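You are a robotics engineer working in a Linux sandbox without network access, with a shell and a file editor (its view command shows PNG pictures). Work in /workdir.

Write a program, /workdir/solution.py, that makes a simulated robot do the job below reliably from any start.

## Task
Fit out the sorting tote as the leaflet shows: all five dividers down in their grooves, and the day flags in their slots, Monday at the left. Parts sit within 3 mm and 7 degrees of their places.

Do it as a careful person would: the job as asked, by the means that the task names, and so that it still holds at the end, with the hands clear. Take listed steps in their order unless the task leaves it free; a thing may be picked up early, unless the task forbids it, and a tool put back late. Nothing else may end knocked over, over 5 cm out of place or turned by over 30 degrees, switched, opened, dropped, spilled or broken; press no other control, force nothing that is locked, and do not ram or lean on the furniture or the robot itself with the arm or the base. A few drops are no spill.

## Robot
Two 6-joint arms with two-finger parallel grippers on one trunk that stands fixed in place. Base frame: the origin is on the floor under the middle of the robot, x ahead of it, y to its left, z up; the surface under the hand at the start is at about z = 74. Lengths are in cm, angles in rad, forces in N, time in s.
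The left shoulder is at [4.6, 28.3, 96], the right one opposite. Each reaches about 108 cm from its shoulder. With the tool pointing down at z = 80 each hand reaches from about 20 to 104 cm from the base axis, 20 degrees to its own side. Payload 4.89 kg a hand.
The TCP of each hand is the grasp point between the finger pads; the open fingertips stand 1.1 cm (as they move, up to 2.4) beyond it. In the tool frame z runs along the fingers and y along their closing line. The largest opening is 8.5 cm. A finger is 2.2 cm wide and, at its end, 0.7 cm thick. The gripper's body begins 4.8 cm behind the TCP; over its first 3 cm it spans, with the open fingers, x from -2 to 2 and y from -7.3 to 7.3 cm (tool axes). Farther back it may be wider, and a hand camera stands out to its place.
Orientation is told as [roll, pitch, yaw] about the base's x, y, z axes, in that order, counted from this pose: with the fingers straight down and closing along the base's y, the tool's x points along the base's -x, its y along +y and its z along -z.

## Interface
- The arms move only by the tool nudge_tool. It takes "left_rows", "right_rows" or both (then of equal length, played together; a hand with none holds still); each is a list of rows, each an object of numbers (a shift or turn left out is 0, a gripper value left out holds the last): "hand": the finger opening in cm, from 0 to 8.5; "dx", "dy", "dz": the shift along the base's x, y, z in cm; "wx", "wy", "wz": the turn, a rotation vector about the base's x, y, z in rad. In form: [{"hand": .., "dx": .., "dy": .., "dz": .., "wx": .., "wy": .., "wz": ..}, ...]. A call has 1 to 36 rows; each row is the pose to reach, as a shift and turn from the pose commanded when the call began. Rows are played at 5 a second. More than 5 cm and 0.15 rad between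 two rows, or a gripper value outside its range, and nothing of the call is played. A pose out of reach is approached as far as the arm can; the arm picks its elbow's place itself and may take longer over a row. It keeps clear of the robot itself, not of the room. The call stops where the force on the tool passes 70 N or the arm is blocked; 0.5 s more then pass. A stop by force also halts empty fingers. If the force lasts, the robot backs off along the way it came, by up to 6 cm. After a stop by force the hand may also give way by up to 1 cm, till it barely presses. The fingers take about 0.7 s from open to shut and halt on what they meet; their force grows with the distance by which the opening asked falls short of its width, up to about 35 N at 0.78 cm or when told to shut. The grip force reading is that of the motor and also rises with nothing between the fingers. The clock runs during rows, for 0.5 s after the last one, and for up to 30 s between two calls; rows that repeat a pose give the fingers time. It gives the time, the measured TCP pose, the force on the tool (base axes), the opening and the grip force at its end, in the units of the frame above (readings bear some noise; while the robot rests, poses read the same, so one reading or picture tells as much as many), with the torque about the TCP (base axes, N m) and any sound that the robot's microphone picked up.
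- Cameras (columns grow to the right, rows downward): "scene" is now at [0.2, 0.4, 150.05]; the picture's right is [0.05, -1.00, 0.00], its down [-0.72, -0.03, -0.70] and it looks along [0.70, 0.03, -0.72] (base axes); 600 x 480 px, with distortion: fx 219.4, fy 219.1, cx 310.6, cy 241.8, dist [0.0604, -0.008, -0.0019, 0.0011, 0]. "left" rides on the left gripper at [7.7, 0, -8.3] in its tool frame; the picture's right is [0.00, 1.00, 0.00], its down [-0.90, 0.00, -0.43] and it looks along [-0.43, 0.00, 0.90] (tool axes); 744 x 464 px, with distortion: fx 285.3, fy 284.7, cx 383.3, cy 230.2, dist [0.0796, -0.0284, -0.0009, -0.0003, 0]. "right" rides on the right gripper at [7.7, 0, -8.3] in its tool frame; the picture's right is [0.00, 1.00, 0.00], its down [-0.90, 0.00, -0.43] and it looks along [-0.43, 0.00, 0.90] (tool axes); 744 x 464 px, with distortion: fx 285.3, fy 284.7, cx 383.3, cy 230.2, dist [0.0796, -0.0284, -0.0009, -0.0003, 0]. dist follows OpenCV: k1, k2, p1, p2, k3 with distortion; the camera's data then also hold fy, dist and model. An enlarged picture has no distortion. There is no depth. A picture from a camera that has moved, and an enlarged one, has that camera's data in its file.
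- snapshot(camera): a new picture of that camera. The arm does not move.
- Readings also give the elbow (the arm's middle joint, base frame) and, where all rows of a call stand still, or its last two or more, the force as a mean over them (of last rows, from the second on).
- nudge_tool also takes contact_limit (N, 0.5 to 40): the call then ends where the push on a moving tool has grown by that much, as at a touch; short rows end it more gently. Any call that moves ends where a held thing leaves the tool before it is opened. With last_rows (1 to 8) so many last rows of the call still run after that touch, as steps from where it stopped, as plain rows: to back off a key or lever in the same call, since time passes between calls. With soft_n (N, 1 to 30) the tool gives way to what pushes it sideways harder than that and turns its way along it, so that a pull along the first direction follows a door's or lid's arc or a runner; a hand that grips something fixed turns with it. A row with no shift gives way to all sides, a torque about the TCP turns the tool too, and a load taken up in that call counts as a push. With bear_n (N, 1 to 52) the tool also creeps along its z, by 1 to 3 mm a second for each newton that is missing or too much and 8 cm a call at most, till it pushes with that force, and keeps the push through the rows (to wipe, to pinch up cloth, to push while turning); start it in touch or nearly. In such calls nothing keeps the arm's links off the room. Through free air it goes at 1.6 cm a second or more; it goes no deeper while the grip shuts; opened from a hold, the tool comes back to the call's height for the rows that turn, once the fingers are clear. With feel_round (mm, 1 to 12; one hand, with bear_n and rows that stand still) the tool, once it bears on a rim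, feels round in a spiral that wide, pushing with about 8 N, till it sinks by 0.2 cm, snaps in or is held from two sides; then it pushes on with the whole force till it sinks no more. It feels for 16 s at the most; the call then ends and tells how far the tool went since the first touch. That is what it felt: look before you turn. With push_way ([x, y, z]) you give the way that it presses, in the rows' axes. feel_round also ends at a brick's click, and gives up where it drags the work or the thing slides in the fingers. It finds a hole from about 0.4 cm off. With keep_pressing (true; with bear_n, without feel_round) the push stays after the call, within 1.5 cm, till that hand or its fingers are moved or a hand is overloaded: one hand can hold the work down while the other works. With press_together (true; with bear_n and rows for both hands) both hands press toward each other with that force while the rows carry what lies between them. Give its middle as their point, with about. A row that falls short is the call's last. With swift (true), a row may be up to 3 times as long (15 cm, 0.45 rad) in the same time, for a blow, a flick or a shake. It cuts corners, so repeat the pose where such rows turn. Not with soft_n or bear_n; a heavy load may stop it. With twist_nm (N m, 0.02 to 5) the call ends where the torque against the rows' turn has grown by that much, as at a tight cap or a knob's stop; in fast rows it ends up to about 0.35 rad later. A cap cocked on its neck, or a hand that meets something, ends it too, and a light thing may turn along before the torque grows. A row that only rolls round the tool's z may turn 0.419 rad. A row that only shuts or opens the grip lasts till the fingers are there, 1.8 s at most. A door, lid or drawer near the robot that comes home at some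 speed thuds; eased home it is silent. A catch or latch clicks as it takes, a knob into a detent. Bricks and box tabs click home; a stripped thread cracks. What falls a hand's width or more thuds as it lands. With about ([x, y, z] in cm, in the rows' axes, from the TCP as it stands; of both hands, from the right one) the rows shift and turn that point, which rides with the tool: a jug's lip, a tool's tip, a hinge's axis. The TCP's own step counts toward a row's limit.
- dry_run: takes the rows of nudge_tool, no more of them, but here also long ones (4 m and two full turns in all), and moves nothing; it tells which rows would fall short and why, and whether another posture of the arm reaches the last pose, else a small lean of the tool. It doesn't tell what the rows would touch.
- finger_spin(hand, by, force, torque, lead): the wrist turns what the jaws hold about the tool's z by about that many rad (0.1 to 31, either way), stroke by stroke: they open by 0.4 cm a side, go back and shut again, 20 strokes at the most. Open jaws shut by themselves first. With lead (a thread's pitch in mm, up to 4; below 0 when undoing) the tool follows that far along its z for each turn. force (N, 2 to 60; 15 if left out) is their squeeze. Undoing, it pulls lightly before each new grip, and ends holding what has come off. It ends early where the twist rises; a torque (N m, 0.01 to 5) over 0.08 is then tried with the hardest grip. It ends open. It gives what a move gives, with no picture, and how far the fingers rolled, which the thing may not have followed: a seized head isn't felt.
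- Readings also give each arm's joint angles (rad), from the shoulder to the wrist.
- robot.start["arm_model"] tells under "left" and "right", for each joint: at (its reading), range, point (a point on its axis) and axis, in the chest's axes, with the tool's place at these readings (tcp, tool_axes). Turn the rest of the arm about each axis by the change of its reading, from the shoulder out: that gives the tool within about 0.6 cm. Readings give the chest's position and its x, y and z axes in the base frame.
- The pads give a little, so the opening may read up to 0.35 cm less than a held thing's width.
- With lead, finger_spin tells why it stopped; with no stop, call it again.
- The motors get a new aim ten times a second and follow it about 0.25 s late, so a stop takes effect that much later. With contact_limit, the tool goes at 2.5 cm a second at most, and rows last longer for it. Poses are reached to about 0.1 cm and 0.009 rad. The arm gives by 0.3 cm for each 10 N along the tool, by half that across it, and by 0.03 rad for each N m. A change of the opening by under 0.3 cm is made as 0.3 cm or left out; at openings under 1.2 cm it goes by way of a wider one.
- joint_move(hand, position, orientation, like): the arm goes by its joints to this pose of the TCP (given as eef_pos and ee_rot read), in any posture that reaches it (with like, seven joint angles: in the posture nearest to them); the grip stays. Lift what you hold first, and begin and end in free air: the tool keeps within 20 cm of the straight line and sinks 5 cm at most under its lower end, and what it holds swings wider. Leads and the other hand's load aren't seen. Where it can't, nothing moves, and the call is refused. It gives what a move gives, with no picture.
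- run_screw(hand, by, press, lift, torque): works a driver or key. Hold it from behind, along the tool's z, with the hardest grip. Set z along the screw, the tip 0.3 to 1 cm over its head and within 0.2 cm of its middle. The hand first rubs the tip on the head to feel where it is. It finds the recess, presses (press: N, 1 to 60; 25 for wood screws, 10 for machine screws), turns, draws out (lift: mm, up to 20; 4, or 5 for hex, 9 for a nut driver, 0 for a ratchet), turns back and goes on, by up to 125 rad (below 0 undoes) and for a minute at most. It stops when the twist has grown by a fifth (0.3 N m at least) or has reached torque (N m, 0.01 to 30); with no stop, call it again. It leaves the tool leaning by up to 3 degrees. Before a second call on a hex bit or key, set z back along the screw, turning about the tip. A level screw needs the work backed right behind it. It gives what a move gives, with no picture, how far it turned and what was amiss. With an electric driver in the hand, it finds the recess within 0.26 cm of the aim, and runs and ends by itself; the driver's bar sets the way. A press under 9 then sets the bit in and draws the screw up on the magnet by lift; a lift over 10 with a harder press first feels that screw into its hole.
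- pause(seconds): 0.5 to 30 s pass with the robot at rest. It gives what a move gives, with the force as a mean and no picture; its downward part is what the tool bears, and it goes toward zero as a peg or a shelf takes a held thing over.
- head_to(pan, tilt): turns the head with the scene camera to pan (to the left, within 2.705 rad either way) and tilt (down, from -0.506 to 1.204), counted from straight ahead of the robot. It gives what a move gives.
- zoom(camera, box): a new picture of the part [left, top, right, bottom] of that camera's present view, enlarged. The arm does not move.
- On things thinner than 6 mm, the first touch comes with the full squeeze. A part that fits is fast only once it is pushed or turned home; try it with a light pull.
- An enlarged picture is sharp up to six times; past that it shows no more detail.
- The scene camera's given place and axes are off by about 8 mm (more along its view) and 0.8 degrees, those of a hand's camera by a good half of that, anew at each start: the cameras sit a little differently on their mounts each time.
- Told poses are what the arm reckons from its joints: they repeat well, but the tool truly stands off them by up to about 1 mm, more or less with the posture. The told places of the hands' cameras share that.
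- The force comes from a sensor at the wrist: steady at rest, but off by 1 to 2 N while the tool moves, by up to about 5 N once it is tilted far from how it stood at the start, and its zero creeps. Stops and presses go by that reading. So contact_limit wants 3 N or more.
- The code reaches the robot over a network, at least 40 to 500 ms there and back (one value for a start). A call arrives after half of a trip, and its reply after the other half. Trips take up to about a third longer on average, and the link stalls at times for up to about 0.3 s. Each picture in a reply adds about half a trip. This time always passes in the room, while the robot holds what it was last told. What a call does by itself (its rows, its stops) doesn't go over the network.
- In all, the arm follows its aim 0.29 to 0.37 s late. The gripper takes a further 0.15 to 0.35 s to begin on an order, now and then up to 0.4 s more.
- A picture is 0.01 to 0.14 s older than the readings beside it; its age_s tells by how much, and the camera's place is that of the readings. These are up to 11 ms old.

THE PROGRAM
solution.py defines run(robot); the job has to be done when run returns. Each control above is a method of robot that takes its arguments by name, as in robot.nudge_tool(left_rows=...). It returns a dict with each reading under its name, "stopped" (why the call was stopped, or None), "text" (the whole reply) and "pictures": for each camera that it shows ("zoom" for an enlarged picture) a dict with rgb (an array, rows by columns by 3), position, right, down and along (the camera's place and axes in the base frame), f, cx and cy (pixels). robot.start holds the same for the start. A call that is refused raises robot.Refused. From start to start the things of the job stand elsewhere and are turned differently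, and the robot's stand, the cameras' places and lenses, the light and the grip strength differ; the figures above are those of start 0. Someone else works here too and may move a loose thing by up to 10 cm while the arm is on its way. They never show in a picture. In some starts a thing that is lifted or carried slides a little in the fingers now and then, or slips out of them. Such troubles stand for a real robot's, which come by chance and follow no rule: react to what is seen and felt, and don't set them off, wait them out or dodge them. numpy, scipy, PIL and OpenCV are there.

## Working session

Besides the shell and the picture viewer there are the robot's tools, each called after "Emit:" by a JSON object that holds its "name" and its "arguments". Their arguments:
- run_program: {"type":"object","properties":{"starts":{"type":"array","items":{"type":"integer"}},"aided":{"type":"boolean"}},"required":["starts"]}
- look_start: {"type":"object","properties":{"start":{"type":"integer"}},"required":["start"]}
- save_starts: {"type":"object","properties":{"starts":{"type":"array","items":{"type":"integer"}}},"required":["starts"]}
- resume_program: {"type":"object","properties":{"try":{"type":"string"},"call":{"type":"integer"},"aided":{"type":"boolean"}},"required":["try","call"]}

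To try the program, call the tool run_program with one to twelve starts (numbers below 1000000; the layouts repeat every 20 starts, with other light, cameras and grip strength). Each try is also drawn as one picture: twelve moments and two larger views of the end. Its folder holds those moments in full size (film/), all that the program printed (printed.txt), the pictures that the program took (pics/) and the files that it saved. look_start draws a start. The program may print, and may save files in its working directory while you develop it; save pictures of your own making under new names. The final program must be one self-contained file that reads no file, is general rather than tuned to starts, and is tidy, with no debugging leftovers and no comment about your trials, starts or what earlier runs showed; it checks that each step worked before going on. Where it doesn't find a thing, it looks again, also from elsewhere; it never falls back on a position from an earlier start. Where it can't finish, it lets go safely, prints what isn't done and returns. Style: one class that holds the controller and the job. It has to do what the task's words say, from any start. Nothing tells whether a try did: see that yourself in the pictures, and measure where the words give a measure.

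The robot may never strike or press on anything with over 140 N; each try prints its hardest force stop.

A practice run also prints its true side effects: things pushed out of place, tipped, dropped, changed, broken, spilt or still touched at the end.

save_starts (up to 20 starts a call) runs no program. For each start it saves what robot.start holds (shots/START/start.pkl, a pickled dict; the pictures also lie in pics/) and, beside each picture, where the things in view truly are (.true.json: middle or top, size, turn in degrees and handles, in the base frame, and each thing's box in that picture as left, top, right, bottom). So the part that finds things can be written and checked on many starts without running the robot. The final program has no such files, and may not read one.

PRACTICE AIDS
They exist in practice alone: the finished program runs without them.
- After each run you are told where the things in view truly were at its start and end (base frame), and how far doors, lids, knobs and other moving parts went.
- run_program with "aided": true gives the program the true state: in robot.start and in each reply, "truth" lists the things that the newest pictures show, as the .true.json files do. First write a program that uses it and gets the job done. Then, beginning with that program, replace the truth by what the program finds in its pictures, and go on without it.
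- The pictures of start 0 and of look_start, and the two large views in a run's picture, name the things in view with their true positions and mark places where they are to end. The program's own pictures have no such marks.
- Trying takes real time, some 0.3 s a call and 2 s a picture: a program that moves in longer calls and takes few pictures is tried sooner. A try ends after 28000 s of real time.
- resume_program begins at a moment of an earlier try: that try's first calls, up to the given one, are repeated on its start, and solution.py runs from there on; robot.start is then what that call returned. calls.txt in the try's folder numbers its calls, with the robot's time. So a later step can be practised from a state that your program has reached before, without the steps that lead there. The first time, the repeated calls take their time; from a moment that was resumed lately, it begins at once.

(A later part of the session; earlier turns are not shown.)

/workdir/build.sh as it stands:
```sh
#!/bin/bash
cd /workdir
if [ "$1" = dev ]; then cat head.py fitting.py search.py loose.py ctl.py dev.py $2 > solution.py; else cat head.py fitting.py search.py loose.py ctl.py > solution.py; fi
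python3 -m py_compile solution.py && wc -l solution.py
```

```bash
cd /workdir && cat ctl.py
```

```text
class ToteFitter:
    """Drives the two arms and their cameras, and fits the parts into the tote."""

    def __init__(self, robot):
        self.robot, self.state = robot, robot.start
        pictures = robot.start["pictures"]
        self.aim = {hand: self.pose(hand) for hand in SIDE}
        self.opening = {hand: self.gap(hand) for hand in SIDE}
        # Where each hand can set its load down, and where a part was last in or at a hand.
        self.spot, self.trail = {}, None
        self.mount = {hand: inv(self.pose(hand)) @ self.told(pictures[hand]) for hand in SIDE}
        self.mount["scene"] = np.eye(4)
        self.give = {camera: (0.03, 0.001) for camera in SIDE} | {"scene": (1.0, 0.02)}
        self.white = {camera: white_of(picture["rgb"]) for camera, picture in pictures.items()}
        self.tote = self.leaflet = self.free = None
        self.stock = {hand: [] for hand in SIDE}
        self.parts = [self.part("long divider", "long", "grey", GROOVE_X, 0, FLOOR, -np.pi / 2)]
        self.parts += [self.part(f"short divider {k + 1}", "short", "grey", GROOVE_X, (k - 1.5) * BAY, FLOOR, 0)
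                       for k in range(4)]
        self.parts += [self.part(f"{colour} flag", "flag", colour, SLOT_X, (2 - k) * BAY, FLAG_FOOT, np.pi / 2)
                       for k, colour in enumerate(DAYS)]

    @staticmethod
    def part(name, kind, colour, *place):
        return {"name": name, "kind": kind, "colour": colour, "place": upright(*place), "done": False,
                "hand": "right" if kind == "flag" else "left", "home": None, "lost": None, "tried": []}

    # Motion

    def pose(self, hand):
        turn = Rotation.from_euler("xyz", self.state[hand + "_ee_rot"]).as_rotvec()
        return frame(self.state[hand + "_eef_pos"], turn)

    def gap(self, hand):
        return self.state[hand + "_finger_gap"]

    def holds(self, hand):
        return self.opening[hand] == 0 and self.gap(hand) > 0.15

    def nearer(self, place):
        return "left" if place[1] > self.tote[1, 3] else "right"

    def way(self, hand, goal):
        start = self.aim[hand]
        return np.r_[goal[:3, 3] - start[:3, 3], turn_of(goal @ inv(start))]

    @staticmethod
    def row(way, **fingers):
        return dict(zip(("dx", "dy", "dz", "wx", "wy", "wz"), map(float, way)), **fingers)

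    def move(self, hand, goal, opening=None, speed=12.0, limit=None, bear=None):
        """Takes a hand straight to a pose, gently if a push is limited; False if it did not get there."""
        way, laden = self.way(hand, goal), self.holds(hand)
        count = int(max(norm(way[:3]) / (0.2 * speed), norm(way[3:]) / min(0.095, 0.02 * speed))) + 1
        shares = np.arange(count + 1) / count
        shares = np.r_[shares if limit else shares * shares * (3 - 2 * shares), 1]
        options = {"contact_limit": limit} if limit else {"bear_n": bear} if bear else {}
        fingers = {} if opening is None else {"hand": opening}
        self.opening[hand] = fingers.get("hand", self.opening[hand])
        for first in range(0, count + 1, 36):
            rows = [self.row(share * way, **fingers) for share in shares[first + 1:first + 37] - shares[first]]
            self.state = self.robot.nudge_tool(**{hand + "_rows": rows}, **options)
            if self.state["stopped"]:
                break
        if laden:
            self.trail = self.pose(hand)[:2, 3]
        off = inv(goal) @ self.pose(hand)
        there = not self.state["stopped"] and norm(off[:3, 3]) < 0.5 and norm(turn_of(off)) < 0.06
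        # Readings scatter round the commanded pose, so they correct its estimate only in part.
        self.aim[hand] = between(goal, self.pose(hand), 1.0 if bear or not there else 0.0 if limit else 0.3)
        return there

    def shift(self, hand, x, y, z, **options):
        return self.move(hand, upright(x, y, z) @ self.aim[hand], **options)

    def back_off(self, hand, length, **options):
        return self.move(hand, self.aim[hand] @ upright(0, 0, length), **options)

    def rise(self, hand, height, **options):
        return self.aim[hand][2, 3] > height - 0.5 or self.shift(
            hand, 0, 0, height - self.aim[hand][2, 3], **options)

    def grip(self, hand, opening):
        self.opening[hand] = opening
        self.state = self.robot.nudge_tool(**{hand + "_rows": [{"hand": opening}]})

    def park(self, hand):
        rest = upright(48, 46 * SIDE[hand], TABLE + 26)
        if norm(self.way(hand, rest)) > 0.5:
            self.rise(hand, TABLE + 16)
            self.move(hand, rest)

    def route(self, start, goal):
        """Stops on a way that turns the hand in the free space before the tote, and ends from above."""
        x, _, z = self.free
        lifted, above = (moved_to(pose, *pose[:2, 3], max(pose[2, 3], TABLE + 20)) for pose in (start, goal))
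        return [lifted, moved_to(start, x, start[1, 3], z), upright(x, (start[1, 3] + goal[1, 3]) / 2, z),
                moved_to(goal, x, goal[1, 3], z), above, goal]

    def travel(self, hand, goal):
        *stops, last = self.route(self.aim[hand], goal)
        return all(self.move(hand, stop, speed=8) for stop in stops) and self.move(hand, last, speed=4, limit=10)

    def reaches(self, hand, poses):
        if any(norm(turn_of(pose)) > 2.6 for pose in poses):
            return False
        rows = [self.row(self.way(hand, pose)) for pose in poses]
        return "fall short" not in self.robot.dry_run(**{hand + "_rows": rows})["text"]

    # Sight

    @staticmethod
    def told(picture):
        axes = np.c_[picture["right"], picture["down"], picture["along"]]
        return frame(picture["position"], Rotation.from_matrix(axes).as_rotvec())

    def look(self, camera, points=None):
        """A new view from a camera, enlarged round some points if they are given."""
        whole = self.robot.start["pictures"][camera]
        pose = (self.pose(camera) if camera in SIDE else self.told(whole)) @ self.mount[camera]
        if points is None:
            picture = self.robot.snapshot(camera=camera)["pictures"][camera]
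        else:
            size = np.array(whole["rgb"].shape[1::-1])
            pixels = np.clip(project(whole, apply(inv(pose), points)), 0, size)
            low, high = pixels.min(0), pixels.max(0)
            half = size * np.clip(((high - low + 16) / size).max(), 1 / 6, 1) / 2
            middle = np.clip((low + high) / 2, half, size - half)
            box = [int(round(v)) for v in (*(middle - half), *(middle + half))]
            picture = self.robot.zoom(camera=camera, box=box)["pictures"]["zoom"]
        if camera not in SIDE:
            pose = self.told(picture) @ self.mount[camera]
        return dict(picture, rgb=picture["rgb"] / self.white[camera], pose=pose, camera=camera, judge=True,
                    station=(camera, self.state["clock"]), give=np.repeat(self.give[camera], 3),
                    hands=[(self.pose(hand), hand_boxes(self.gap(hand))[:-2]) for hand in SIDE])

    def seat(self, part):
        return self.tote @ part["place"]

    def fitted_parts(self):
        return [(self.seat(part), BOXES[part["kind"]]) for part in self.parts if part["done"]]

    def fit(self, views, things, reach, calibrate=False):
        """Fits things to views; the hands' views judge the fit, as an arm may hide the scene."""
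        if any(view["camera"] in SIDE for view in views):
            views = [view if view["camera"] in SIDE else dict(view, judge=False) for view in views]
        return fit_outlines(views, things, reach, self.fitted_parts(), calibrate)

    def tote_body(self, pose=None, give=1.0):
        return body("tote", "blue", self.tote if pose is None else pose, (give, give, 0.03, 0, 0, 0.06 * give))

    def find_tote(self, views, calibrate=False):
        """Looks for the tote all over the table; with calibrate, also corrects the views' camera."""
        found = []
        for pose, along in itertools.product(match_top(views, "tote", "blue", (62, 0), 45, 2), (0, -2, 2, -4, 4)):
            tote = self.tote_body(pose @ upright(along, 0, 0), 3.0)
            tote["mount"] = self.fit(views, [tote], 2.0, calibrate)
            tote["camera"] = views[0]["fitted"]
            if tote["share"] > (0.8 if calibrate else 0.6) and tote["seen"] > 50:
                found.append(tote)
                if tote["share"] > 0.95:
                    break
        if not found:
            return None
        tote = best_of(found)
        self.tote = tote["pose"]
        self.mount[views[0]["camera"]] = self.mount[views[0]["camera"]] @ tote["mount"]
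        return tote

    def table_view(self, camera="scene"):
        """A view of the whole table, from the head or from a hand held high over it."""
        if camera not in SIDE:
            return self.look(camera, list(itertools.product((45, 90), (-42, 42), [TABLE])))
        self.move(camera, upright(56, 10 * SIDE[camera], TABLE + 34), 8.5)
        view = self.look(camera)
        self.park(camera)
        return view

    def calibrate_hand(self, hand):
        """Finds how a hand's camera truly sits, from five views of the tote."""
        views, side = [], SIDE[hand]
        for x, y, z, yaw, pitch in ((-3, 10, 19, 0, 0), (-3, 5, 17, -1.4, 0), (-8, 0, 16, 0, -0.35),
                                    (-3, -5, 17, 1.4, 0), (-3, -10, 19, 0, 0)):
            self.move(hand, self.tote @ upright(x, y * side, z, yaw * side) @ frame(turn=(0, pitch, 0)))
            views.append(self.look(hand))
        self.park(hand)
        return self.find_tote(views, calibrate=True)

    def calibrate(self):
        """Finds the tote and makes all three cameras agree on it."""
        for camera in ("scene", "right", "left", "scene"):
            right = self.find_tote([self.table_view(camera)]) and self.calibrate_hand("right")
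            if not right:
                continue
            view = self.look("scene", corners("tote", self.tote @ np.diag([1.3, 1.3, 2, 1])))
            scene, left = self.find_tote([view]), self.calibrate_hand("left")
            if scene and left and norm(left["pose"][:3, 3] - right["pose"][:3, 3]) < 0.5:
                self.mount["scene"] = inv(view["pose"]) @ self.tote @ inv(scene["pose"]) @ scene["camera"]
                self.give["scene"] = (0.1, 0.001)
                self.free = self.tote[:3, 3] + (-10, 0, 31)
                return True
        return False

    def standing(self, views, kind, colour, centre):
        """The parts of one kind and colour that stand upright in a stand, the clearest first."""
        found = []
        for pose in match_top(views, kind, colour, centre, 32, 5):
            if (abs(apply(inv(self.tote), pose[:3, 3])[:2]) < (9.5, 17)).all() or apart(pose, self.tote) > 52:
                continue
            pose = pose @ ABOUT_FACE if kind == "flag" and yaw_of(pose) < 0 else pose
            for along in (-BAY, 0, BAY) if kind == "long" else (0,):
                thing = body(kind, colour, pose @ upright(along, 0, 0), IN_STAND[kind])
                self.fit(views, [thing], 1.0)
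                if thing["share"] > 0.6 and thing["span"] > (0.95 if kind == "long" else 0.75):
                    found.append(thing)
        return sorted(found, key=lambda thing: -thing["seen"] * thing["share"])

    def take_stock(self, hand, views, centre):
        """Notes where the parts that are still to be fitted stand in a hand's stand."""
        sorts = {(part["kind"], part["colour"]) for part in self.parts if part["hand"] == hand and not part["done"]}
        for sort in sorted(sorts, reverse=True):
            for thing in reversed(self.standing(views, *sort, centre)):
                others = [old for old in self.stock[hand]
                          if clearance(old["pose"], BOXES[old["kind"]], thing["pose"], BOXES[thing["kind"]]) > 0.8]
                self.stock[hand] = [*others, dict(thing, gone=False)]

    def search(self, hand, part):
        """The pose of a part that stands ready, looked for from one vantage after another."""
        views = []
        self.rise(hand, TABLE + 16)
        for x, y in ((-4, 26), (-4, 36), (4, 30), (4, 44), (-10, 44), (0, 14), (-8, 4)):
            centre = self.tote[:2, 3] + (x, y * SIDE[hand])
            self.move(hand, upright(*centre, TABLE + 25), 8.5)
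            views = views[-1:] + [self.look(hand)]
            found = len(views) > 1 and self.standing(views, part["kind"], part["colour"], centre)
            if found:
                self.take_stock(hand, views, centre)
                clear = [thing for thing in found if thing["share"] > 0.85 * found[0]["share"]]
                nearest = min(clear, key=lambda thing: thing["pose"][1, 3])
                return (nearest if part["kind"] == "short" else found[0])["pose"]
        for thing in self.stock[hand]:
            thing["gone"] |= (thing["kind"], thing["colour"]) == (part["kind"], part["colour"])
        return None

    def obstacles(self):
        """Poses and boxes of the tote, the stands and the parts in them."""
        found = [(self.tote, BOXES["tote"]), *self.fitted_parts()]
        for hand, stock in self.stock.items():
            if stock:
                places = apply(inv(stock[0]["pose"]), [thing["pose"][:3, 3] for thing in stock])
                middle = stock[0]["pose"] @ frame((places.min(0) + places.max(0)) / 2)
                found.append((upright(*middle[:2, 3], TABLE, yaw_of(middle)), STANDS[hand]))
                found += [(thing["pose"], BOXES[thing["kind"]]) for thing in stock if not thing["gone"]]
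        return found

    def find_leaflet(self, view):
        """Pose and box of the leaflet; where it does not show, of all the room that it may take up."""
        behind, middle = corners("tote", self.tote)[:, 0].max() + 1.2, self.tote[1, 3]
        poses = [upright(behind + x, middle + y, TABLE, np.pi / 2) @ frame(turn=(0.31, 0, 0))
                 for x in (0, 3) for y in (0, -4, 4, -8, 8, -12, 12)]
        found = [body("leaflet", "grey", pose, (3, 2, 0.03, 0.003, 0.02, 0.06)) for pose in poses]
        for thing in found:
            fit_outlines([view], [thing], 2.5, self.obstacles())
        if best_of(found)["seen"] > 70:
            return best_of(found)["pose"], [(-21.5, 21.5, -5, 0.3, -1, 30)]
        return poses[0], [(-30, 30, -5, 0, 0, 30)]

    def survey(self, hand, centre, size):
        """Four views from a hand and one from the head of the table round a centre."""
        points = np.array(list(itertools.product((-size, size), (-size, size), (0, 6)))) + (*centre, TABLE)
        views = []
        for offset in ((-10, -7), (-10, 7), (0, 7), (0, -7)):
            self.move(hand, upright(*(centre + offset), TABLE + 25), 8.5)
            views.append(self.look(hand, points if size < 12 else None))
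        self.park(hand)
        return [*views, self.look("scene", points)]

    def find_stray(self, part, centres):
        """The pose of a part that lies loose near one of some places; None if it is back in its stand."""
< truncated lines 282-320 >
...s which of some parts sit in their places."""
        self.rise(hand, TABLE + 16)
        self.move(hand, self.tote @ upright(-4, 0, 22), 8.5)
        things = [body(part["kind"], part["colour"], self.seat(part), (0.1, 0.1, 0.3, 0.01, 0.02, 0.01))
                  for part in parts]
        seen = self.measure(hand, things, 0.4)
        offs = [inv(self.seat(part)) @ thing["pose"] for part, thing in zip(parts, things)]
        return [seen and thing["share"] > 0.3 and norm(off[:3, 3]) < 0.5 and norm(turn_of(off)) < 0.08
                for thing, off in zip(things, offs)]

    # Taking a part

    def take(self, hand, part, pose, hold, width=FACES):
        """Closes in on a part and grips it; by its edges, as deep as what lies under it allows."""
        goal, opening = pose @ hold, opening_for(width)
        self.trail = goal[:2, 3]
        if not self.move(hand, goal @ upright(0, 0, 3.5), opening, speed=4, limit=10):
            self.back_off(hand, 4)
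            return False
        if not self.move(hand, goal @ upright(0, 0, -0.8 * (width > FACES)), speed=2.5, limit=6):
            if (inv(goal) @ self.pose(hand))[2, 3] > 1:
                self.back_off(hand, 4)
                return False
            self.back_off(hand, fingertip(width) - fingertip(opening))
        self.grip(hand, 0.0)
        thickness = width if width > FACES else 2 * BOXES[part["kind"]][0][3]
        if not (self.holds(hand) and -0.65 < self.gap(hand) - thickness < 0.25):
            self.grip(hand, opening)
            self.back_off(hand, 4)
            return False
        # The pads centre and align the part across their faces.
        off = inv(self.pose(hand)) @ goal
        part["held"] = frame((off[0, 3], 0, off[2, 3]), (0, turn_of(off)[1], 0)) @ inv(hold)
        self.spot[hand] = self.aim[hand]
        return True

    def fetch(self, hand, part, pose):
        """Takes a part in its stand, after a close look at it."""
        hold = frame(HOLD[part["kind"]])
        self.move(hand, pose @ hold @ upright(3, 0, 7), opening_for(FACES))
        thing = body(part["kind"], part["colour"], pose, (0.5, 0.5, 0.05, 0.003, 0.003, 0.05))
        self.fit([self.look(hand)], [thing], 0.6)
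        if not (thing["share"] > 0.5 and self.take(hand, part, thing["pose"], hold)):
            return False
        part["home"] = thing["pose"]
        min(self.stock[hand], key=lambda old: apart(old["pose"], pose))["gone"] = True
        return True

    def choices(self, part, pose, around):
        """Hands and grasps that have room at a loose part, the most promising first."""
        found = []
        for facing, (hold, width, cost) in itertools.product((pose, pose @ ABOUT_FACE), grasps(part["kind"])):
            goal = facing @ hold
            tried = any(apart(old, goal) < 1 and norm(turn_of(inv(old) @ goal)) < 0.3 for old in part["tried"])
            space = goal[2, 2] > 0.5 and not tried and room(goal, closing(width), around)
            if space > 0.1:
                cost += np.arccos(min(goal[2, 2], 1)) + 0.25 * abs(turn_of(goal)[2]) - min(space, 1)
                found += [(cost + (hand != self.nearer(goal[:, 3])), hand, facing, hold, width) for hand in SIDE]
        return [choice[1:] for choice in sorted(found, key=lambda choice: choice[0])]

    def drag(self, part, pose, around):
        """Slides a part that leaves the fingers no room into the open, bearing on its top."""
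        hand = self.nearer(pose[:, 3])
        for touch, end in slides(part["kind"], pose, around, self.tote[:2, 3], 3 if part["tried"] else 0):
            if self.reaches(hand, [touch, end]):
                self.grip(hand, 0.0)
                if self.travel(hand, touch @ upright(0, 0, 3)) and not self.move(
                        hand, touch @ upright(0, 0, -1.5), speed=2, limit=4):
                    self.move(hand, moved_to(end, *end[:2, 3], self.aim[hand][2, 3]), speed=2.5, bear=7)
                self.back_off(hand, 5, speed=4)
                self.trail = self.aim[hand][:2, 3]
                return

    def meeting(self, giver, kind, hold, width):
        """Where the other hand can take a part over in the usual way: the two hands' poses there."""
        shifts = (0, -0.9, 0.9) if kind == "flag" else (0,)
        takes = [(facing, upright(x, 0, 0) @ frame(HOLD[kind])) for x in shifts for facing in (np.eye(4), ABOUT_FACE)]
        takes = [(facing, usual) for facing, usual in takes
                 if clearance(hold, swept(width), facing @ usual, swept(FACES)) > 0.3][:2]
        if not takes:
            return None
        # The hands form a V, each leaning to its own side.
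        across, up = hold[:3, 2] - (0, 0, 1), hold[:3, 2] + (1e-3, 0, 1)
        turn = Rotation.align_vectors([(0, SIDE[giver], 0), (0, 0, 1)], [across / norm(across), up / norm(up)])[0]
        leaning = frame(turn=turn.as_rotvec()) @ frame(-hold[:3, 3])
        for yaw, pitch in itertools.product((0, 0.6, -0.6), (0, -0.6, -1.3)):
            pose = upright(*self.free, yaw) @ frame(turn=(0, pitch, 0)) @ leaning
            if self.reaches(giver, [upright(*self.free), pose @ hold, pose @ hold @ upright(0, 0, 10)]):
                for facing, usual in takes:
                    goal = pose @ facing @ usual
                    if self.reaches(OTHER[giver], [goal @ upright(3, 0, 10), goal]):
                        return pose @ hold, facing, usual
        return None

    def hand_over(self, giver, part, width, place, facing, hold):
        """Passes a part to the other hand, which takes it in the usual way."""
        taker = OTHER[giver]
        if not self.travel(giver, place):
            return False
        pose = self.pose(giver) @ part["held"] @ facing
        if not self.move(taker, pose @ hold @ upright(3, 0, 10), opening_for(FACES)):
            return False
        points = corners(part["kind"], pose)
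        thing = body(part["kind"], part["colour"], pose, (0.3, 0.3, 0.3, 0.1, 0.1, 0.1))
        self.fit([self.look(taker), self.look(giver), self.look("scene", points)], [thing], 0.8)
        if not (self.holds(giver) and self.take(taker, part, thing["pose"] if thing["share"] > 0.4 else pose, hold)):
            self.back_off(taker, 6)
            self.park(taker)
            return False
        self.spot[taker] = upright(*self.spot[giver][:2, 3], TABLE + hold[2, 3], np.pi / 2)
        self.grip(giver, opening_for(width))
        self.back_off(giver, 10, speed=4)
        self.park(giver)
        return True

    def recover(self, part, pose):
        """Picks up a loose part, however it lies; returns the hand that ends with the usual hold."""
        around = [*self.obstacles(), self.leaflet, (frame(), [(0, 200, -200, 200, 0, TABLE - 0.3)])]
        for hand, facing, hold, width in self.choices(part, pose, around)[:60]:
            goal, usual = facing @ hold, np.allclose(hold, frame(HOLD[part["kind"]]))
            ready = goal @ upright(0, 0, 8)
            meeting = self.reaches(hand, [*self.route(self.aim[hand], ready), goal]) and (
                usual or self.meeting(hand, part["kind"], hold, width))
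            if not meeting:
                continue
            if not (self.travel(hand, ready) and self.take(hand, part, facing, hold, width)):
                part["tried"].append(goal)
            elif self.shift(hand, 0, 0, 7, speed=2.5, limit=15):
                return hand if usual else self.hand_over(hand, part, width, *meeting) and OTHER[hand]
            return None
        self.drag(part, pose, around)
        return None

    def put_down(self, hand):
        """Sets what a hand holds down where it was taken, and lets go."""
        if self.holds(hand):
            spot = self.spot[hand]
            if norm(self.way(hand, spot)[:2]) > 1:
                self.travel(hand, upright(0, 0, 8) @ spot)
            self.move(hand, upright(0, 0, -0.5) @ spot, speed=2.5, limit=5)
            self.grip(hand, min(self.gap(hand) + 1.6, 8.5))
            self.back_off(hand, 5)

    # Fitting a part

    def put(self, hand, part, pose, speed, limit=None):
        """Moves a held part to a pose in the frame of its seat."""
        return self.move(hand, self.seat(part) @ pose @ inv(part["held"]), speed=speed, limit=limit)

    def height(self, hand, part):
        return (inv(self.seat(part)) @ self.pose(hand) @ part["held"])[2, 3]

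    def carry(self, hand, part):
        """Lifts a part from its stand and brings it over its seat, along its own line of the tote."""
        kind, start = part["kind"], self.aim[hand] @ part["held"]
        over = self.seat(part) @ upright(0, 0, HOVER[kind] + 1.5)
        aside = np.clip((inv(self.tote) @ start)[1, 3], -16, 16)
        entry = self.tote @ upright(0, aside - part["place"][1, 3], 0) @ inv(self.tote) @ over
        if kind == "long":
            entry = moved_to(over, min(start[0, 3], over[0, 3] + 4), start[1, 3], over[2, 3] + 1)
        # Each part comes out before the leaflet first, and only then turns and moves sideways.
        lifted = upright(0, 0, max(entry[2, 3] - start[2, 3], 0)) @ start
        lane = upright(min(entry[0, 3] - start[0, 3], 0), 0, 0) @ lifted
        return all(self.move(hand, stop @ inv(part["held"]), speed=7) for stop in (lifted, lane, entry, over))

    def bring(self, hand, part):
        """Brings a held part over its seat from anywhere, by the high way."""
        over = self.seat(part) @ upright(0, 0, HOVER[part["kind"]] + 2)
        return self.holds(hand) and self.travel(hand, over @ inv(part["held"]))

    def enter(self, hand, part):
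        """Gets a divider's two ends into their grooves: one first, which then leads the other."""
        half, rim = TOPS[part["kind"]][2] / 2, RIM - FLOOR
        steps = ((0.2, 0.6, 1.3, 2.0, 6), (0.2, -0.65, 1.3, 1.0, 5), (-0.05, -0.65, 1.3, 0.5, 10),
                 (-0.3, -0.65, 0.0, 0.3, 10), (-0.25, -1.6, 0.0, 1.0, 7))
        for along, up, slant, speed, limit in steps:
            pose = frame((along - half, 0, rim + up), (0, -slant / half / 2, 0)) @ upright(half, 0, 0)
            if not self.put(hand, part, pose, speed, limit) or (
                    slant == 0 and norm(self.state[hand + "_ft_torque"]) > 0.4):
                return False
        return True

    def insert(self, hand, part):
        """Measures how the part sits in the hand and where the tote is, and pushes the part home."""
        flag, hover = part["kind"] == "flag", HOVER[part["kind"]]
        give = (0.08, 0.05, 0.5, 0.005, 0.02, 0.005) if flag else (0.5, 0.08, 0.5, 0.005, 0.1, 0.005)
        for _ in range(6):
            self.put(hand, part, upright(0, 0, hover), 2.5, 6)
            if not self.holds(hand):
                return False
            thing = body(part["kind"], part["colour"], self.pose(hand) @ part["held"], give)
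            if not self.measure(hand, [thing], 0.6):
                if self.travel(hand, upright(self.free[0], 30 * SIDE[hand], self.free[2])):
                    self.find_tote([self.table_view()])
                if not self.bring(hand, part):
                    return False
                continue
            part["held"] = inv(self.pose(hand)) @ thing["pose"]
            if self.put(hand, part, upright(0, 0, 1.8), 2.0, 6) if flag else self.enter(hand, part):
                self.put(hand, part, upright(0 if flag else -0.25, 0, -0.6), 1.2, 12)
                if self.holds(hand) and self.height(hand, part) < 0.6:
                    return True
            if not self.holds(hand):
                return False
            self.shift(hand, 0, 0, hover - self.height(hand, part), speed=2.5)
        return False

    def press(self, hand, part):
        """Presses on a part's top with shut fingers; True if it is felt at the height of its seat."""
        top = self.seat(part) @ upright(HOLD[part["kind"]][0], 0, HEIGHT[part["kind"]] + fingertip(0))
        self.move(hand, top @ upright(0, 0, 4), speed=8)
        self.grip(hand, 0.0)
        touched = not (self.move(hand, top @ upright(0, 0, 1), speed=2.5, limit=6)
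                       and self.move(hand, top @ upright(0, 0, -0.8), speed=1.2, limit=8))
        off = self.pose(hand)[2, 3] - top[2, 3]
        self.shift(hand, 0, 0, 7)
        return touched and abs(off) < 0.25

    # The job

    def obtain(self, part):
        """Finds a part, takes it and brings it over its seat; returns the hand that holds it."""
        hand = part["hand"]
        stray = None if part["lost"] is None else self.find_stray(part, [part["lost"]])
        if stray is None:
            self.park(OTHER[hand])
            pose = self.search(hand, part)
            if pose is not None:
                return self.fetch(hand, part, pose) and (self.carry(hand, part) or self.bring(hand, part)) and hand
            part["home"] = None
            stray = self.find_stray(part, [self.tote[:2, 3] + (0, y * SIDE[hand]) for y in (24, 0, 44, -24)])
        hand = stray is not None and self.recover(part, stray)
        return hand and self.bring(hand, part) and hand

    def install(self, part):
        """Fits one part; where it slips away or does not go in, looks for it and tries again."""
        self.trail = part["lost"]
        for _ in range(10):
            hand = self.obtain(part)
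            if hand and self.insert(hand, part):
                self.grip(hand, 2.2)
                self.shift(hand, 0, 0, 4)
                if self.press(hand, part):
                    return True
            for either in SIDE:
                self.put_down(either)
            part["lost"] = self.trail
            if hand and self.seated(hand, [part])[0] and self.press(hand, part):
                return True
        return False

    def fit_out(self):
        """Fits the parts in their order, looks the tote over, and redoes what is amiss."""
        for _ in range(2):
            for part in self.parts:
                part["done"] = part["done"] or self.install(part)
                if not part["done"]:
                    return
            self.park("left")
            for part in self.parts:
                part["done"] = False
            for part, seen in zip(self.parts, self.seated("right", self.parts)):
                part["done"] = seen or self.press("right", part)
                part["lost"] = self.seat(part)[:2, 3]
            if all(part["done"] for part in self.parts):
                return

    def work(self):
        try:
            for hand in SIDE:
                self.park(hand)
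            if self.calibrate():
                self.fit_out()
            else:
                print("The tote was not found.")
        except self.robot.Refused as refusal:
            print("The robot refused a call:", refusal)
        for hand in SIDE:
            self.put_down(hand)
            self.park(hand)
        missing = [part["name"] for part in self.parts if not part["done"]]
        print("Not done: " + ", ".join(missing) if missing else "The tote is fitted out.")


def run(robot):
    ToteFitter(robot).work()
```

```bash
cd /workdir && ls runs/024_start239 runs/024_start239/film; sed -n 175,215p runs/024_start239/calls.txt | cut -c1-260; cat runs/024_start239/printed.txt | tail; cat dev.py
```

```text
runs/024_start239:
calls.txt
film
film.png
pics
printed.txt
solution.py

runs/024_start239/film:
00_0s.png
01_62s.png
02_123s.png
03_196s.png
04_311s.png
05_481s.png
06_674s.png
07_890s.png
08_1099s.png
09_1355s.png
10_1675s.png
11_1958s.png
175 349.4 s nudge_tool
176 350.9 s nudge_tool
177 354.6 s nudge_tool
178 358.4 s nudge_tool
179 358.5 s snapshot
180 360.4 s nudge_tool
181 360.6 s snapshot
182 366.6 s nudge_tool
183 366.7 s snapshot
184 369.6 s nudge_tool
185 372.0 s nudge_tool
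186 373.3 s nudge_tool
187 375.4 s nudge_tool
188 376.5 s nudge_tool
189 379.5 s nudge_tool
190 383.8 s nudge_tool
191 384.9 s nudge_tool
192 386.1 s nudge_tool
193 394.0 s nudge_tool
194 397.2 s nudge_tool
195 398.6 s nudge_tool
196 400.1 s nudge_tool
197 401.2 s nudge_tool
198 406.3 s nudge_tool
199 406.5 s zoom
200 411.6 s nudge_tool
201 411.7 s snapshot
202 413.9 s nudge_tool
203 414.0 s snapshot
204 416.0 s nudge_tool
205 416.1 s snapshot
206 418.3 s nudge_tool
207 418.5 s snapshot
208 423.1 s nudge_tool
209 423.2 s zoom
210 431.8 s nudge_tool
211 431.9 s zoom
212 434.1 s nudge_tool
213 434.3 s zoom
214 436.3 s nudge_tool
215 436.4 s zoom
Not done: red flag, orange flag, yellow flag, green flag, purple flag

import pickle, time, builtins
LOG=open('log.txt','w')
def log(*a): builtins.print(*a,file=LOG,flush=True)
np.set_printoptions(precision=3, suppress=True, linewidth=200)
def fmt(T): return f"[{T[0,3]:.2f} {T[1,3]:.2f} {T[2,3]:.2f} | "+" ".join(f"{a:.3f}" for a in Rotation.from_matrix(T[:3,:3]).as_euler('xyz'))+"]"
class Spy:
    def __init__(s, robot): s.r=robot; s.start=robot.start; s.n=0; s.np=0; s.truth=[]; s.Refused=robot.Refused; s.note(robot.start,True)
    def note(s,o,quiet=False):
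        for x in [x for x in o.get('truth') or [] if 'shirt' not in x['name'] and 'tilt' in x and 'yaw' in x]:
            same=[t for t in s.truth if t['name']==x['name']]
            if any(norm(np.subtract(t['centre'],x['centre']))<.25 and abs(t['yaw']-x['yaw'])<1.5 and abs(t['tilt']-x['tilt'])<1.5 for t in same): continue
            if same and x['name']!='short divider': s.truth.remove(same[0])
            s.truth.append(x)
            if not quiet and same: log('    TRUE',x['name'],x['centre'],'yaw',x['yaw'],'tilt',x['tilt'],x['foot_top_z'],'' if x['name']=='short divider' else f"was {same[0]['centre']} {same[0]['yaw']}")
    def __getattr__(s,name):
        def f(**k):
            o=getattr(s.r,name)(**k); s.n+=1
            if name in('snapshot','zoom'):
                for p in o['pictures'].values(): p['id']=s.np
                s.np+=1
            if name=='nudge_tool':
              for h in SIDE:
               if h+'_rows' in k:
                r=k[h+'_rows']; l=r[-1]
                extra=[x for x in o['text'].split('\n') if not x.startswith(('clock','left','right','chest','head','truth'))]
                log(f"  #{s.n} t{o['clock']} {h[0]} n{len(r)} d({l.get('dx',0):.2f},{l.get('dy',0):.2f},{l.get('dz',0):.2f}) {l.get('hand','')} cl{k.get('contact_limit','')} -> {o[h+'_eef_pos']} {o[h+'_ee_rot']} F{o[h+'_force']} T{o[h+'_ft_torque']} gap{o[h+'_finger_gap']} {'STOP '+o['stopped'].split(':')[1][:40] if o['stopped'] and ':' in o['stopped'] else o['stopped'] or ''} {' / '.join(x[:80] for x in extra if not x.startswith('stopped'))}")
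            s.note(o)
            return o
        return f
FITS=[]
_fit=fit_outlines
def fit_outlines(views,things,reach,others=(),calibrate=False):
    before=[dict(t) for t in things]
    m=_fit(views,things,reach,others,calibrate)
    FITS.append(dict(views=[{k:v for k,v in w.items() if k!='rgb'} for w in views],before=before,after=[dict(t) for t in things],reach=reach,others=others,calibrate=calibrate,mount=m))
    for t,b in zip(things,before): log(f" fit{len(FITS)-1} {[w['id'] for w in views]} {t['kind']} {t['colour']} {fmt(t['pose'])} d{fmt(inv(b['pose'])@t['pose'])} seen {t['seen']} share {t['share']:.2f} span {t['span']:.1f} sp {t['spread']}")
    if calibrate: log('  mount',fmt(m))
    return m
_reaches=ToteFitter.reaches
def reaches(s,h,P):
    r=_reaches(s,h,P); log('   reach',h,fmt(P[-1]),r); return r
ToteFitter.reaches=reaches
def _traced(name):
    g=getattr(ToteFitter,name)
    def f(s,*a,**k):
        r=g(s,*a,**k); p=[x for x in a if isinstance(x,dict) and 'name' in x]
        log(f"> {name} {p[0]['name'] if p else ''} = {fmt(r) if isinstance(r,np.ndarray) and r.shape==(4,4) else fmt(r[0]) if isinstance(r,tuple) else (r if r and isinstance(r[0],(bool,np.bool_)) else 'list%d'%len(r)) if isinstance(r,list) else 'obj' if isinstance(r,dict) else r}", 'held '+fmt(p[0]['held']) if p and 'held' in p[0] else '')
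        return r
    setattr(ToteFitter,name,f)
for _n in [n for n in vars(ToteFitter) if callable(getattr(ToteFitter,n)) and n not in '__init__ part pose gap holds move shift rise grip park told look fit tote_body table_view put height work way row nearer obstacles take_stock standing back_off route seat fitted_parts reaches'.split()]: _traced(_n)
_look=ToteFitter.look
def look(s,c,points=None):
    v=_look(s,c,points); v['white']=s.white[c]; return v
ToteFitter.look=look
_put=ToteFitter.put
def put(s,hand,part,pose,*a,**k):
    r=_put(s,hand,part,pose,*a,**k); log('   rel',fmt(inv(s.tote@part['place'])@s.pose(hand)@part['held']),'want',fmt(pose)); return r
ToteFitter.put=put
def run(robot):
    t0=time.time()
    try: ToteFitter(Spy(robot)).work()
    finally: pickle.dump(FITS,open('fits.pkl','wb')); print('real',round(time.time()-t0),'cpu',round(time.process_time()))
def print(*a):
    if str(a[0])[0].isupper(): builtins.print(*a)
    log(*a)
```

```bash
cd /workdir && cat head.py; sed -n 280,322p ctl.py
```

```text
"""Fits out the sorting tote: the long divider, the four short ones, then the day flags."""
import itertools

import cv2
import numpy as np
from numpy.linalg import inv, norm
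from scipy.ndimage import gaussian_filter1d
from scipy.spatial.transform import Rotation

# Lengths are in cm. A hand's frame has its fingers along -z, closing along y, and its camera
# toward -x. A part's frame has x along it, y through it and its origin in the middle of its foot.
# The tote's frame has x toward the flag rail, y to the left and its origin under its middle.
TABLE = 74.0
RIM, FLOOR, BAY = 5.0, 0.4, 6.19
GROOVE_X, SLOT_X, FLAG_FOOT = -0.8, 7.2, 3.6
BOXES = {
    "tote": [(-8.2, -7.8, -15.875, 15.875, 0, RIM), (6.2, 8.2, -15.875, 15.875, 0, RIM),
             (-7.8, 6.2, -15.875, -15.475, 0, RIM), (-7.8, 6.2, 15.475, 15.875, 0, RIM),
             (-7.8, 6.2, -15.475, 15.475, 0, FLOOR)],
    "long": [(-15.44, 15.44, -0.2, 0.2, 0, 3)] + [
        (max(k * BAY - 2.86, -15.44) - (k == -2) * 0.2, min(k * BAY + 2.86, 15.44) + (k == 2) * 0.2,
         -0.2, 0.2, 3, 6) for k in range(-2, 3)],
    "short": [(-6.965, 6.965, -0.2, 0.2, 3, 6), (-6.965, -0.235, -0.2, 0.2, 0, 3),
              (0.235, 6.965, -0.2, 0.2, 0, 3)],
    "flag": [(-1.9, 1.9, -0.4, 0.4, 1.4, 4.2), (-0.8, 0.8, -0.2, 0.2, 0, 1.4)],
    "leaflet": [(-21, 21, -0.3, 0, 0, 29.7)],
}
# The stand at each hand, in the frame of its parts: the tray, taken a little low, and two rails.
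STANDS = {"left": [(-6, 6, -9.5, 9.5, 0, 0.5), (-6, -3, -9.5, 9.5, 0, 2.4), (3, 6, -9.5, 9.5, 0, 2.4)],
          "right": [(-9, 9, -5, 5, 0, 0.5), (-9, 9, -5, -3, 0, 2.3), (-9, 9, 3, 5, 0, 2.3)]}
# How far a part in its stand may be off a first guess, along and about its axes; dividers can lean.
IN_STAND = {kind: (2, 1, 0.05, lean, 0.003, 0.3) for kind, lean in (("long", 0.04), ("short", 0.04), ("flag", 0.003))}
HEIGHT = {"long": 6.0, "short": 6.0, "flag": 4.2}
ROUNDING = {"tote": 0.04, "flag": 0.1}
# Where the TCP holds a part, and how high over its seat a part waits while it is measured.
HOLD = {"long": (0, 0, 5.8), "short": (-2.1, 0, 5.8), "flag": (0, 0, 4.6)}
HOVER = {"long": 6.0, "short": 6.8, "flag": 3.0}
# The most that lies between the pads when a part is taken by its faces.
FACES = 0.8
# What a search looks for: heights of the foot and of a level cut, the cut's size, its clear border.
TOPS = {"tote": (TABLE, TABLE + 4.2, 16.4, 31.75, 5.0), "long": (TABLE + 0.8, TABLE + 6.8, 30.9, 0.4, 0.4),
        "short": (TABLE + 0.8, TABLE + 6.8, 13.9, 0.4, 0.4), "flag": (TABLE + 0.9, TABLE + 3.9, 3.8, 1.0, 0.8)}
SIDE = {"left": 1, "right": -1}
OTHER = {"left": "right", "right": "left"}
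ABOUT_FACE = np.diag([-1.0, -1.0, 1.0, 1.0])
DAYS = ("red", "orange", "yellow", "green", "purple")
HUE = {"blue": (220, 22), "red": (357, 14), "orange": (25, 12), "yellow": (52, 12),
       "green": (140, 35), "purple": (270, 22)}
WOOD_TINT = np.exp([0.11, 0.0, -0.15])


def frame(position=(0, 0, 0), turn=(0, 0, 0)):
    """A 4 x 4 pose from a position and a rotation vector."""
    pose = np.eye(4)
    pose[:3, :3] = Rotation.from_rotvec(turn).as_matrix()
    pose[:3, 3] = position
    return pose


def upright(x, y, z, yaw=0.0):
    return frame((x, y, z), (0, 0, yaw))


def turn_of(pose):
    return Rotation.from_matrix(pose[:3, :3]).as_rotvec()


def moved_to(pose, x, y, z):
    return frame((x, y, z), turn_of(pose))


def apart(one, other):
    return norm(one[:3, 3] - other[:3, 3])


def yaw_of(pose):
    return np.arctan2(pose[1, 0], pose[0, 0])


def between(start, goal, share):
    """The pose that lies a share of the way from one pose to another."""
    pose = frame(turn=share * turn_of(goal @ inv(start))) @ start
    pose[:3, 3] = start[:3, 3] + share * (goal[:3, 3] - start[:3, 3])
    return pose


def apply(pose, points):
    return np.asarray(points, float) @ pose[:3, :3].T + pose[:3, 3]


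def ramp(value, low, high):
    return np.clip((value - low) / (high - low), 0, 1)


def project(view, points):
    """Pixels of points given in the camera's frame; far outside for what it cannot see."""
    depth = np.maximum(points[..., 2], 1e-3)
    x, y = points[..., 0] / depth, points[..., 1] / depth
    r2 = x * x + y * y
    k1, k2, p1, p2, k3 = view.get("dist", np.zeros(5))
    gain = 1 + r2 * (k1 + r2 * (k2 + r2 * k3))
    u = view["f"] * (x * gain + 2 * p1 * x * y + p2 * (r2 + 2 * x * x)) + view["cx"]
    v = view.get("fy", view["f"]) * (y * gain + p1 * (r2 + 2 * y * y) + 2 * p2 * x * y) + view["cy"]
    return np.where((r2 < 2.8)[..., None], np.stack([u, v], -1), -1e4)


def sample(image, pixels, method=cv2.INTER_LINEAR):
    pixels = pixels.astype(np.float32)
    return cv2.remap(image, pixels[..., 0], pixels[..., 1], method, borderMode=cv2.BORDER_REPLICATE)


def in_picture(view, pixels, margin=0):
    rows, columns = view["rgb"].shape[:2]
    return ((pixels >= margin) & (pixels <= np.array([columns, rows]) - 1 - margin)).all(-1)


def ray_hits(boxes, eye, points, beyond):
    """Which rays from the eye meet a box before `beyond` times the way to their point."""
    boxes = np.asarray(boxes, float)
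    way = (points - eye)[:, None]
    way = np.where(abs(way) < 1e-9, 1e-9, way)
    low, high = (boxes[:, ::2] - eye) / way, (boxes[:, 1::2] - eye) / way
    enter, leave = np.minimum(low, high).max(-1), np.maximum(low, high).min(-1)
    return ((enter < leave) & (leave > 0) & (enter < beyond)).any(1)


def convex_edges(boxes, step):
    """Points on the outer edges of a set of boxes, each with the normals of its two faces."""
    boxes, axes, found = np.asarray(boxes, float), np.eye(3), []
    for box, along, (first, second) in itertools.product(
            boxes, range(3), itertools.product((0, 1), repeat=2)):
        i, j = (along + 1) % 3, (along + 2) % 3
        length = box[2 * along + 1] - box[2 * along]
        count = max(int(length / step), 5)
        points = axes[i] * box[2 * i + first] + axes[j] * box[2 * j + second] + np.outer(
            box[2 * along] + length * (np.arange(count) + 0.5) / count, axes[along])
        one, two = axes[i] * (2 * first - 1), axes[j] * (2 * second - 1)
        for offset in (one - two, two - one, one + two):
            probe = (points + 0.01 * offset)[:, None]
            points = points[~((probe > boxes[:, ::2]) & (probe < boxes[:, 1::2])).all(-1).any(1)]
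        found += [(point, one, two) for point in points]
    return np.array(found).transpose(1, 0, 2)


def corners(kind, pose):
    return apply(pose, [corner for box in BOXES[kind]
                        for corner in itertools.product(box[:2], box[2:4], box[4:])])


def fingertip(gap):
    """How far the fingertips stand beyond the TCP."""
    return 1.1 + 1.3 * np.sqrt(max(1 - (gap / 8.55) ** 2, 0))


def hand_boxes(gap):
    """Boxes round the fingers, the body and, last, the camera and the wrist of a hand, in its frame."""
    inner, tip = gap / 2, -fingertip(gap)
    half = [(-1.2, 1.2, inner - 0.02, inner + 0.75, tip - 0.05, tip + 4),
            (-0.85, 0.85, inner + 0.6, inner + 1.4, tip + 0.4, tip + 4.2),
            (-2.05, 2.05, 0.3, inner + 1.8, tip + 3.7, 8), (-1.45, 1.45, inner, inner + 3.2, tip + 3.9, 8),
            (-1.45, 1.45, 0, 7.3, tip + 6.5, 9)]
    return half + [(a, b, -d, -c, e, f) for a, b, c, d, e, f in half] + [
        (-3.9, 3.9, -4.2, 4.2, 7.8, 30), (3.5, 6.2, -2.6, 2.6, 7.8, 12),
        (-9.7, -3.5, -1.5, 1.5, 6.3, 12), (-8, 8, -8, 8, 24, 36)]


def likeness(rgb, colour):
    """From 0 to 1: how well white-balanced pixels, with the table's level at 1, show a colour."""
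    rgb = np.maximum(rgb, 0).astype(np.float32) + np.float32(0.02)
    if colour == "grey":
        red, blue = np.log(rgb[..., 0] / rgb[..., 1]), np.log(rgb[..., 2] / rgb[..., 1])
        return (ramp(blue - red, -0.22, -0.08) * ramp(blue - red, 0.7, 0.35)
                * ramp(abs(blue + red), 0.5, 0.25) * ramp(rgb[..., 1], 0.25, 0.5))
    hue, saturation, value = np.moveaxis(cv2.cvtColor(rgb, cv2.COLOR_RGB2HSV), -1, 0)
    middle, width = HUE[colour]
    match = ramp(abs((hue - middle + 180) % 360 - 180), 1.3 * width, 0.6 * width)
    if colour == "blue":
        return match * ramp(saturation, 0.15, 0.45) * ramp(value, 0.1, 0.22)
    if colour == "orange":
        return match * ramp(saturation, 0.45, 0.68) * ramp(value, 0.45, 0.8)
    return match * ramp(saturation, 0.35, 0.6) * ramp(value, 0.15, 0.35)


EDGES = {kind: convex_edges(boxes, {"tote": 0.4, "leaflet": 0.4, "flag": 0.1}.get(kind, 0.15))
         for kind, boxes in BOXES.items()}

    def find_stray(self, part, centres):
        """The pose of a part that lies loose near one of some places; None if it is back in its stand."""
        kind, colour = part["kind"], part["colour"]
        for hand in SIDE:
            self.park(hand)
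        view = self.table_view()
        self.find_tote([view])
        self.leaflet = self.find_leaflet(view)
        for centre in centres:
            hand, around = self.nearer(centre), self.obstacles()
            views = self.survey(hand, centre, 20)
            if part["home"] is not None:
                thing = body(kind, colour, part["home"], IN_STAND[kind])
                fit_outlines(views, [thing], 1.0, around)
                if thing["share"] > 0.65 and thing["seen"] > 100:
                    return None
            thing = find_loose(views, kind, colour, centre, around)
            if thing and thing["share"] > 0.35:
                centre = middle_of(kind, thing["pose"])[:2]
                views = self.survey(hand, centre, TOPS[kind][2] / 2 + 4)
                thing = find_loose(views, kind, colour, centre, around, thing["pose"])
                if thing and thing["share"] > (0.75 if thing["faint"] else 0.65):
                    return settled(kind, thing["pose"])
        return None

    def measure(self, hand, things, reach):
        """Fits the tote and parts at it, seen by a hand and by the scene camera together."""
        points = np.concatenate([corners(thing["kind"], thing["pose"]) for thing in things])
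        views = [self.look(hand), self.look("scene", np.r_[points, corners("tote", self.tote)])]
        if self.holds(hand):
            near = [(-min(TOPS[things[0]["kind"]][2] / 2, 8), 0, -6), (-5, 0, 0), (0, 0, 0)]
            views.append(self.look(hand, apply(self.pose(hand), near)))
        tote = self.tote_body()
        self.fit(views, [tote, *things], reach)
        if tote["share"] < 0.6 or tote["seen"] < 25 or tote["spread"][:2].max() > 0.15:
            return False
        self.tote = tote["pose"]
        return True

    def seated(self, hand, parts):
        """Looks which of some parts sit in their places."""
        self.rise(hand, TABLE + 16)
        self.move(hand, self.tote @ upright(-4, 0, 22), 8.5)
```

```bash
cd /workdir && ./build.sh dev
```

```text
1251 solution.py
```

Emit:
{"name": "resume_program", "arguments": {"try": "024_start239", "call": 1, "aided": true}}

```text
start 239: the program crashed; ended at 3 s after 0 calls; force stops 0; side effects: none; picture: runs/025_start239/film.png
truly, at the start (base frame, cm): sorting tote middle [67.2, 9.8, 76.5], turned -89.0 degrees; long divider middle [70.5, 46.4, 77.8], turned -9.0 degrees; short divider middle [69.9, 42.5, 77.8], turned -9.0 degrees; short divider middle [69.3, 38.5, 77.8], turned -9.0 degrees; short divider middle [68.7, 34.6, 77.8], turned -9.0 degrees; short divider middle [68.0, 30.6, 77.8], turned -9.0 degrees; red day flag middle [66.7, -17.3, 77.0], turned -96.0 degrees; orange day flag middle [58.4, -19.5, 77.0], turned -96.0 degrees; yellow day flag middle [66.0, -23.5, 77.0], turned -96.0 degrees; green day flag middle [57.7, -25.7, 77.0], turned -96.0 degrees; purple day flag middle [59.1, -13.4, 77.0], turned -96.0 degrees; flag stand middle [62.4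, -20.0, 75.1], turned -96.0 degrees; return label middle [55.9, -44.5, 81.5], turned -90.0 degrees; divider stand middle [69.3, 38.5, 75.2], turned -99.0 degrees; label feeder middle [59.9, -44.5, 77.7], turned -90.0 degrees; charger box middle [43.3, -44.5, 75.0], turned -94.0 degrees
truly, at the end (base frame, cm): sorting tote middle [67.2, 9.8, 76.5], turned -89.0 degrees; long divider middle [70.5, 46.4, 77.8], turned -9.0 degrees; short divider middle [69.9, 42.5, 77.8], turned -9.0 degrees; short divider middle [69.3, 38.5, 77.8], turned -9.0 degrees; short divider middle [68.7, 34.6, 77.8], turned -9.0 degrees; short divider middle [68.0, 30.6, 77.8], turned -9.0 degrees; red day flag middle [66.7, -17.3, 77.0], turned -96.0 degrees; orange day flag middle [58.4, -19.5, 77.0], turned -96.0 degrees; yellow day flag middle [66.0, -23.5, 77.0], turned -96.0 degrees; green day flag middle [57.7, -25.7, 77.0], turned -96.0 degrees; purple day flag middle [59.1, -13.4, 77.0], turned -96.0 degrees; folded orange t-shirt middle [43.4, 67.7, 77.0], turned -89.0 degrees; flag stand middle [62.4, -20.0, 75.1], turned -96.0 degrees; divider stand middle [69.3, 38.5, 75.2], turned -99.0 degrees; folded orange t-shirt middle [43.9, 68.2, 75.0], turned -91.0 degrees; return label middle [55.9, -44.5, 81.5], turned -90.0 degrees
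Traceback (most recent call last):
  File "solution.py", line 1247, in run
    try: ToteFitter(Spy(robot)).work()
         ~~~~~~~~~~^^^^^^^^^^^^
  File "solution.py", line 593, in __init__
    self.mount = {hand: inv(self.pose(hand)) @ self.told(pictures[hand]) for hand in SIDE}
                                                         ~~~~~~~~^^^^^^
KeyError: 'left'
```

Emit:
{"name": "run_program", "arguments": {"starts": [239], "aided": true}}

```text
start 239: the program ran to its end; ended at 1994 s after 1071 calls; force stops 0; side effects: none; picture: runs/026_start239/film.png
truly, at the start (base frame, cm): sorting tote middle [67.2, 9.8, 76.5], turned -89.0 degrees; long divider middle [70.5, 46.4, 77.8], turned -9.0 degrees; short divider middle [69.9, 42.5, 77.8], turned -9.0 degrees; short divider middle [69.3, 38.5, 77.8], turned -9.0 degrees; short divider middle [68.7, 34.6, 77.8], turned -9.0 degrees; short divider middle [68.0, 30.6, 77.8], turned -9.0 degrees; red day flag middle [66.7, -17.3, 77.0], turned -96.0 degrees; orange day flag middle [58.4, -19.5, 77.0], turned -96.0 degrees; yellow day flag middle [66.0, -23.5, 77.0], turned -96.0 degrees; green day flag middle [57.7, -25.7, 77.0], turned -96.0 degrees; purple day flag middle [59.1, -13.4, 77.0], turned -96.0 degrees; flag stand middle [62.4, -20.0, 75.1], turned -96.0 degrees; return label middle [55.9, -44.5, 81.5], turned -90.0 degrees; divider stand middle [69.3, 38.5, 75.2], turned -99.0 degrees; label feeder middle [59.9, -44.5, 77.7], turned -90.0 degrees; charger box middle [43.3, -44.5, 75.0], turned -94.0 degrees
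truly, at the end (base frame, cm): sorting tote middle [66.1, 5.3, 76.5], turned -92.0 degrees; long divider middle [65.3, 5.4, 77.4], turned -92.0 degrees; short divider middle [65.7, 14.7, 77.4], turned -2.0 degrees; short divider middle [65.4, 8.5, 77.4], turned -2.0 degrees; short divider middle [65.2, 2.3, 77.4], turned -2.0 degrees; short divider middle [65.0, -3.9, 77.4], turned -2.0 degrees; red day flag middle [69.3, -0.3, 76.3], turned -5.0 degrees; orange day flag middle [58.4, -19.5, 77.0], turned -96.0 degrees; yellow day flag middle [66.0, -23.5, 77.0], turned -96.0 degrees; green day flag middle [57.7, -25.7, 77.0], turned -96.0 degrees; purple day flag middle [59.1, -13.4, 77.0], turned -96.0 degrees; return label middle [55.9, -44.5, 81.5], turned -90.0 degrees; label feeder middle [59.9, -44.5, 77.7], turned -90.0 degrees; charger box middle [43.3, -44.5, 75.0], turned -94.0 degrees; brown mailer left inner wall middle [42.3, -57.5, 74.1], turned to 0.0 degrees (shut 90.0, open 0.0); earphone box middle [33.3, -44.5, 74.9], turned -87.0 degrees
truly, parts that move: brown mailer left inner wall turns from 90 (shut) to 0 (open) degrees: 0 at the start, 0 to 0 on the way, 0 at the end; brown mailer left lid wing turns from 90 (shut) to 0 (open) degrees: 0 at the start, 0 to 0 on the way, 0 at the end
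Not done: red flag, orange flag, yellow flag, green flag, purple flag
```

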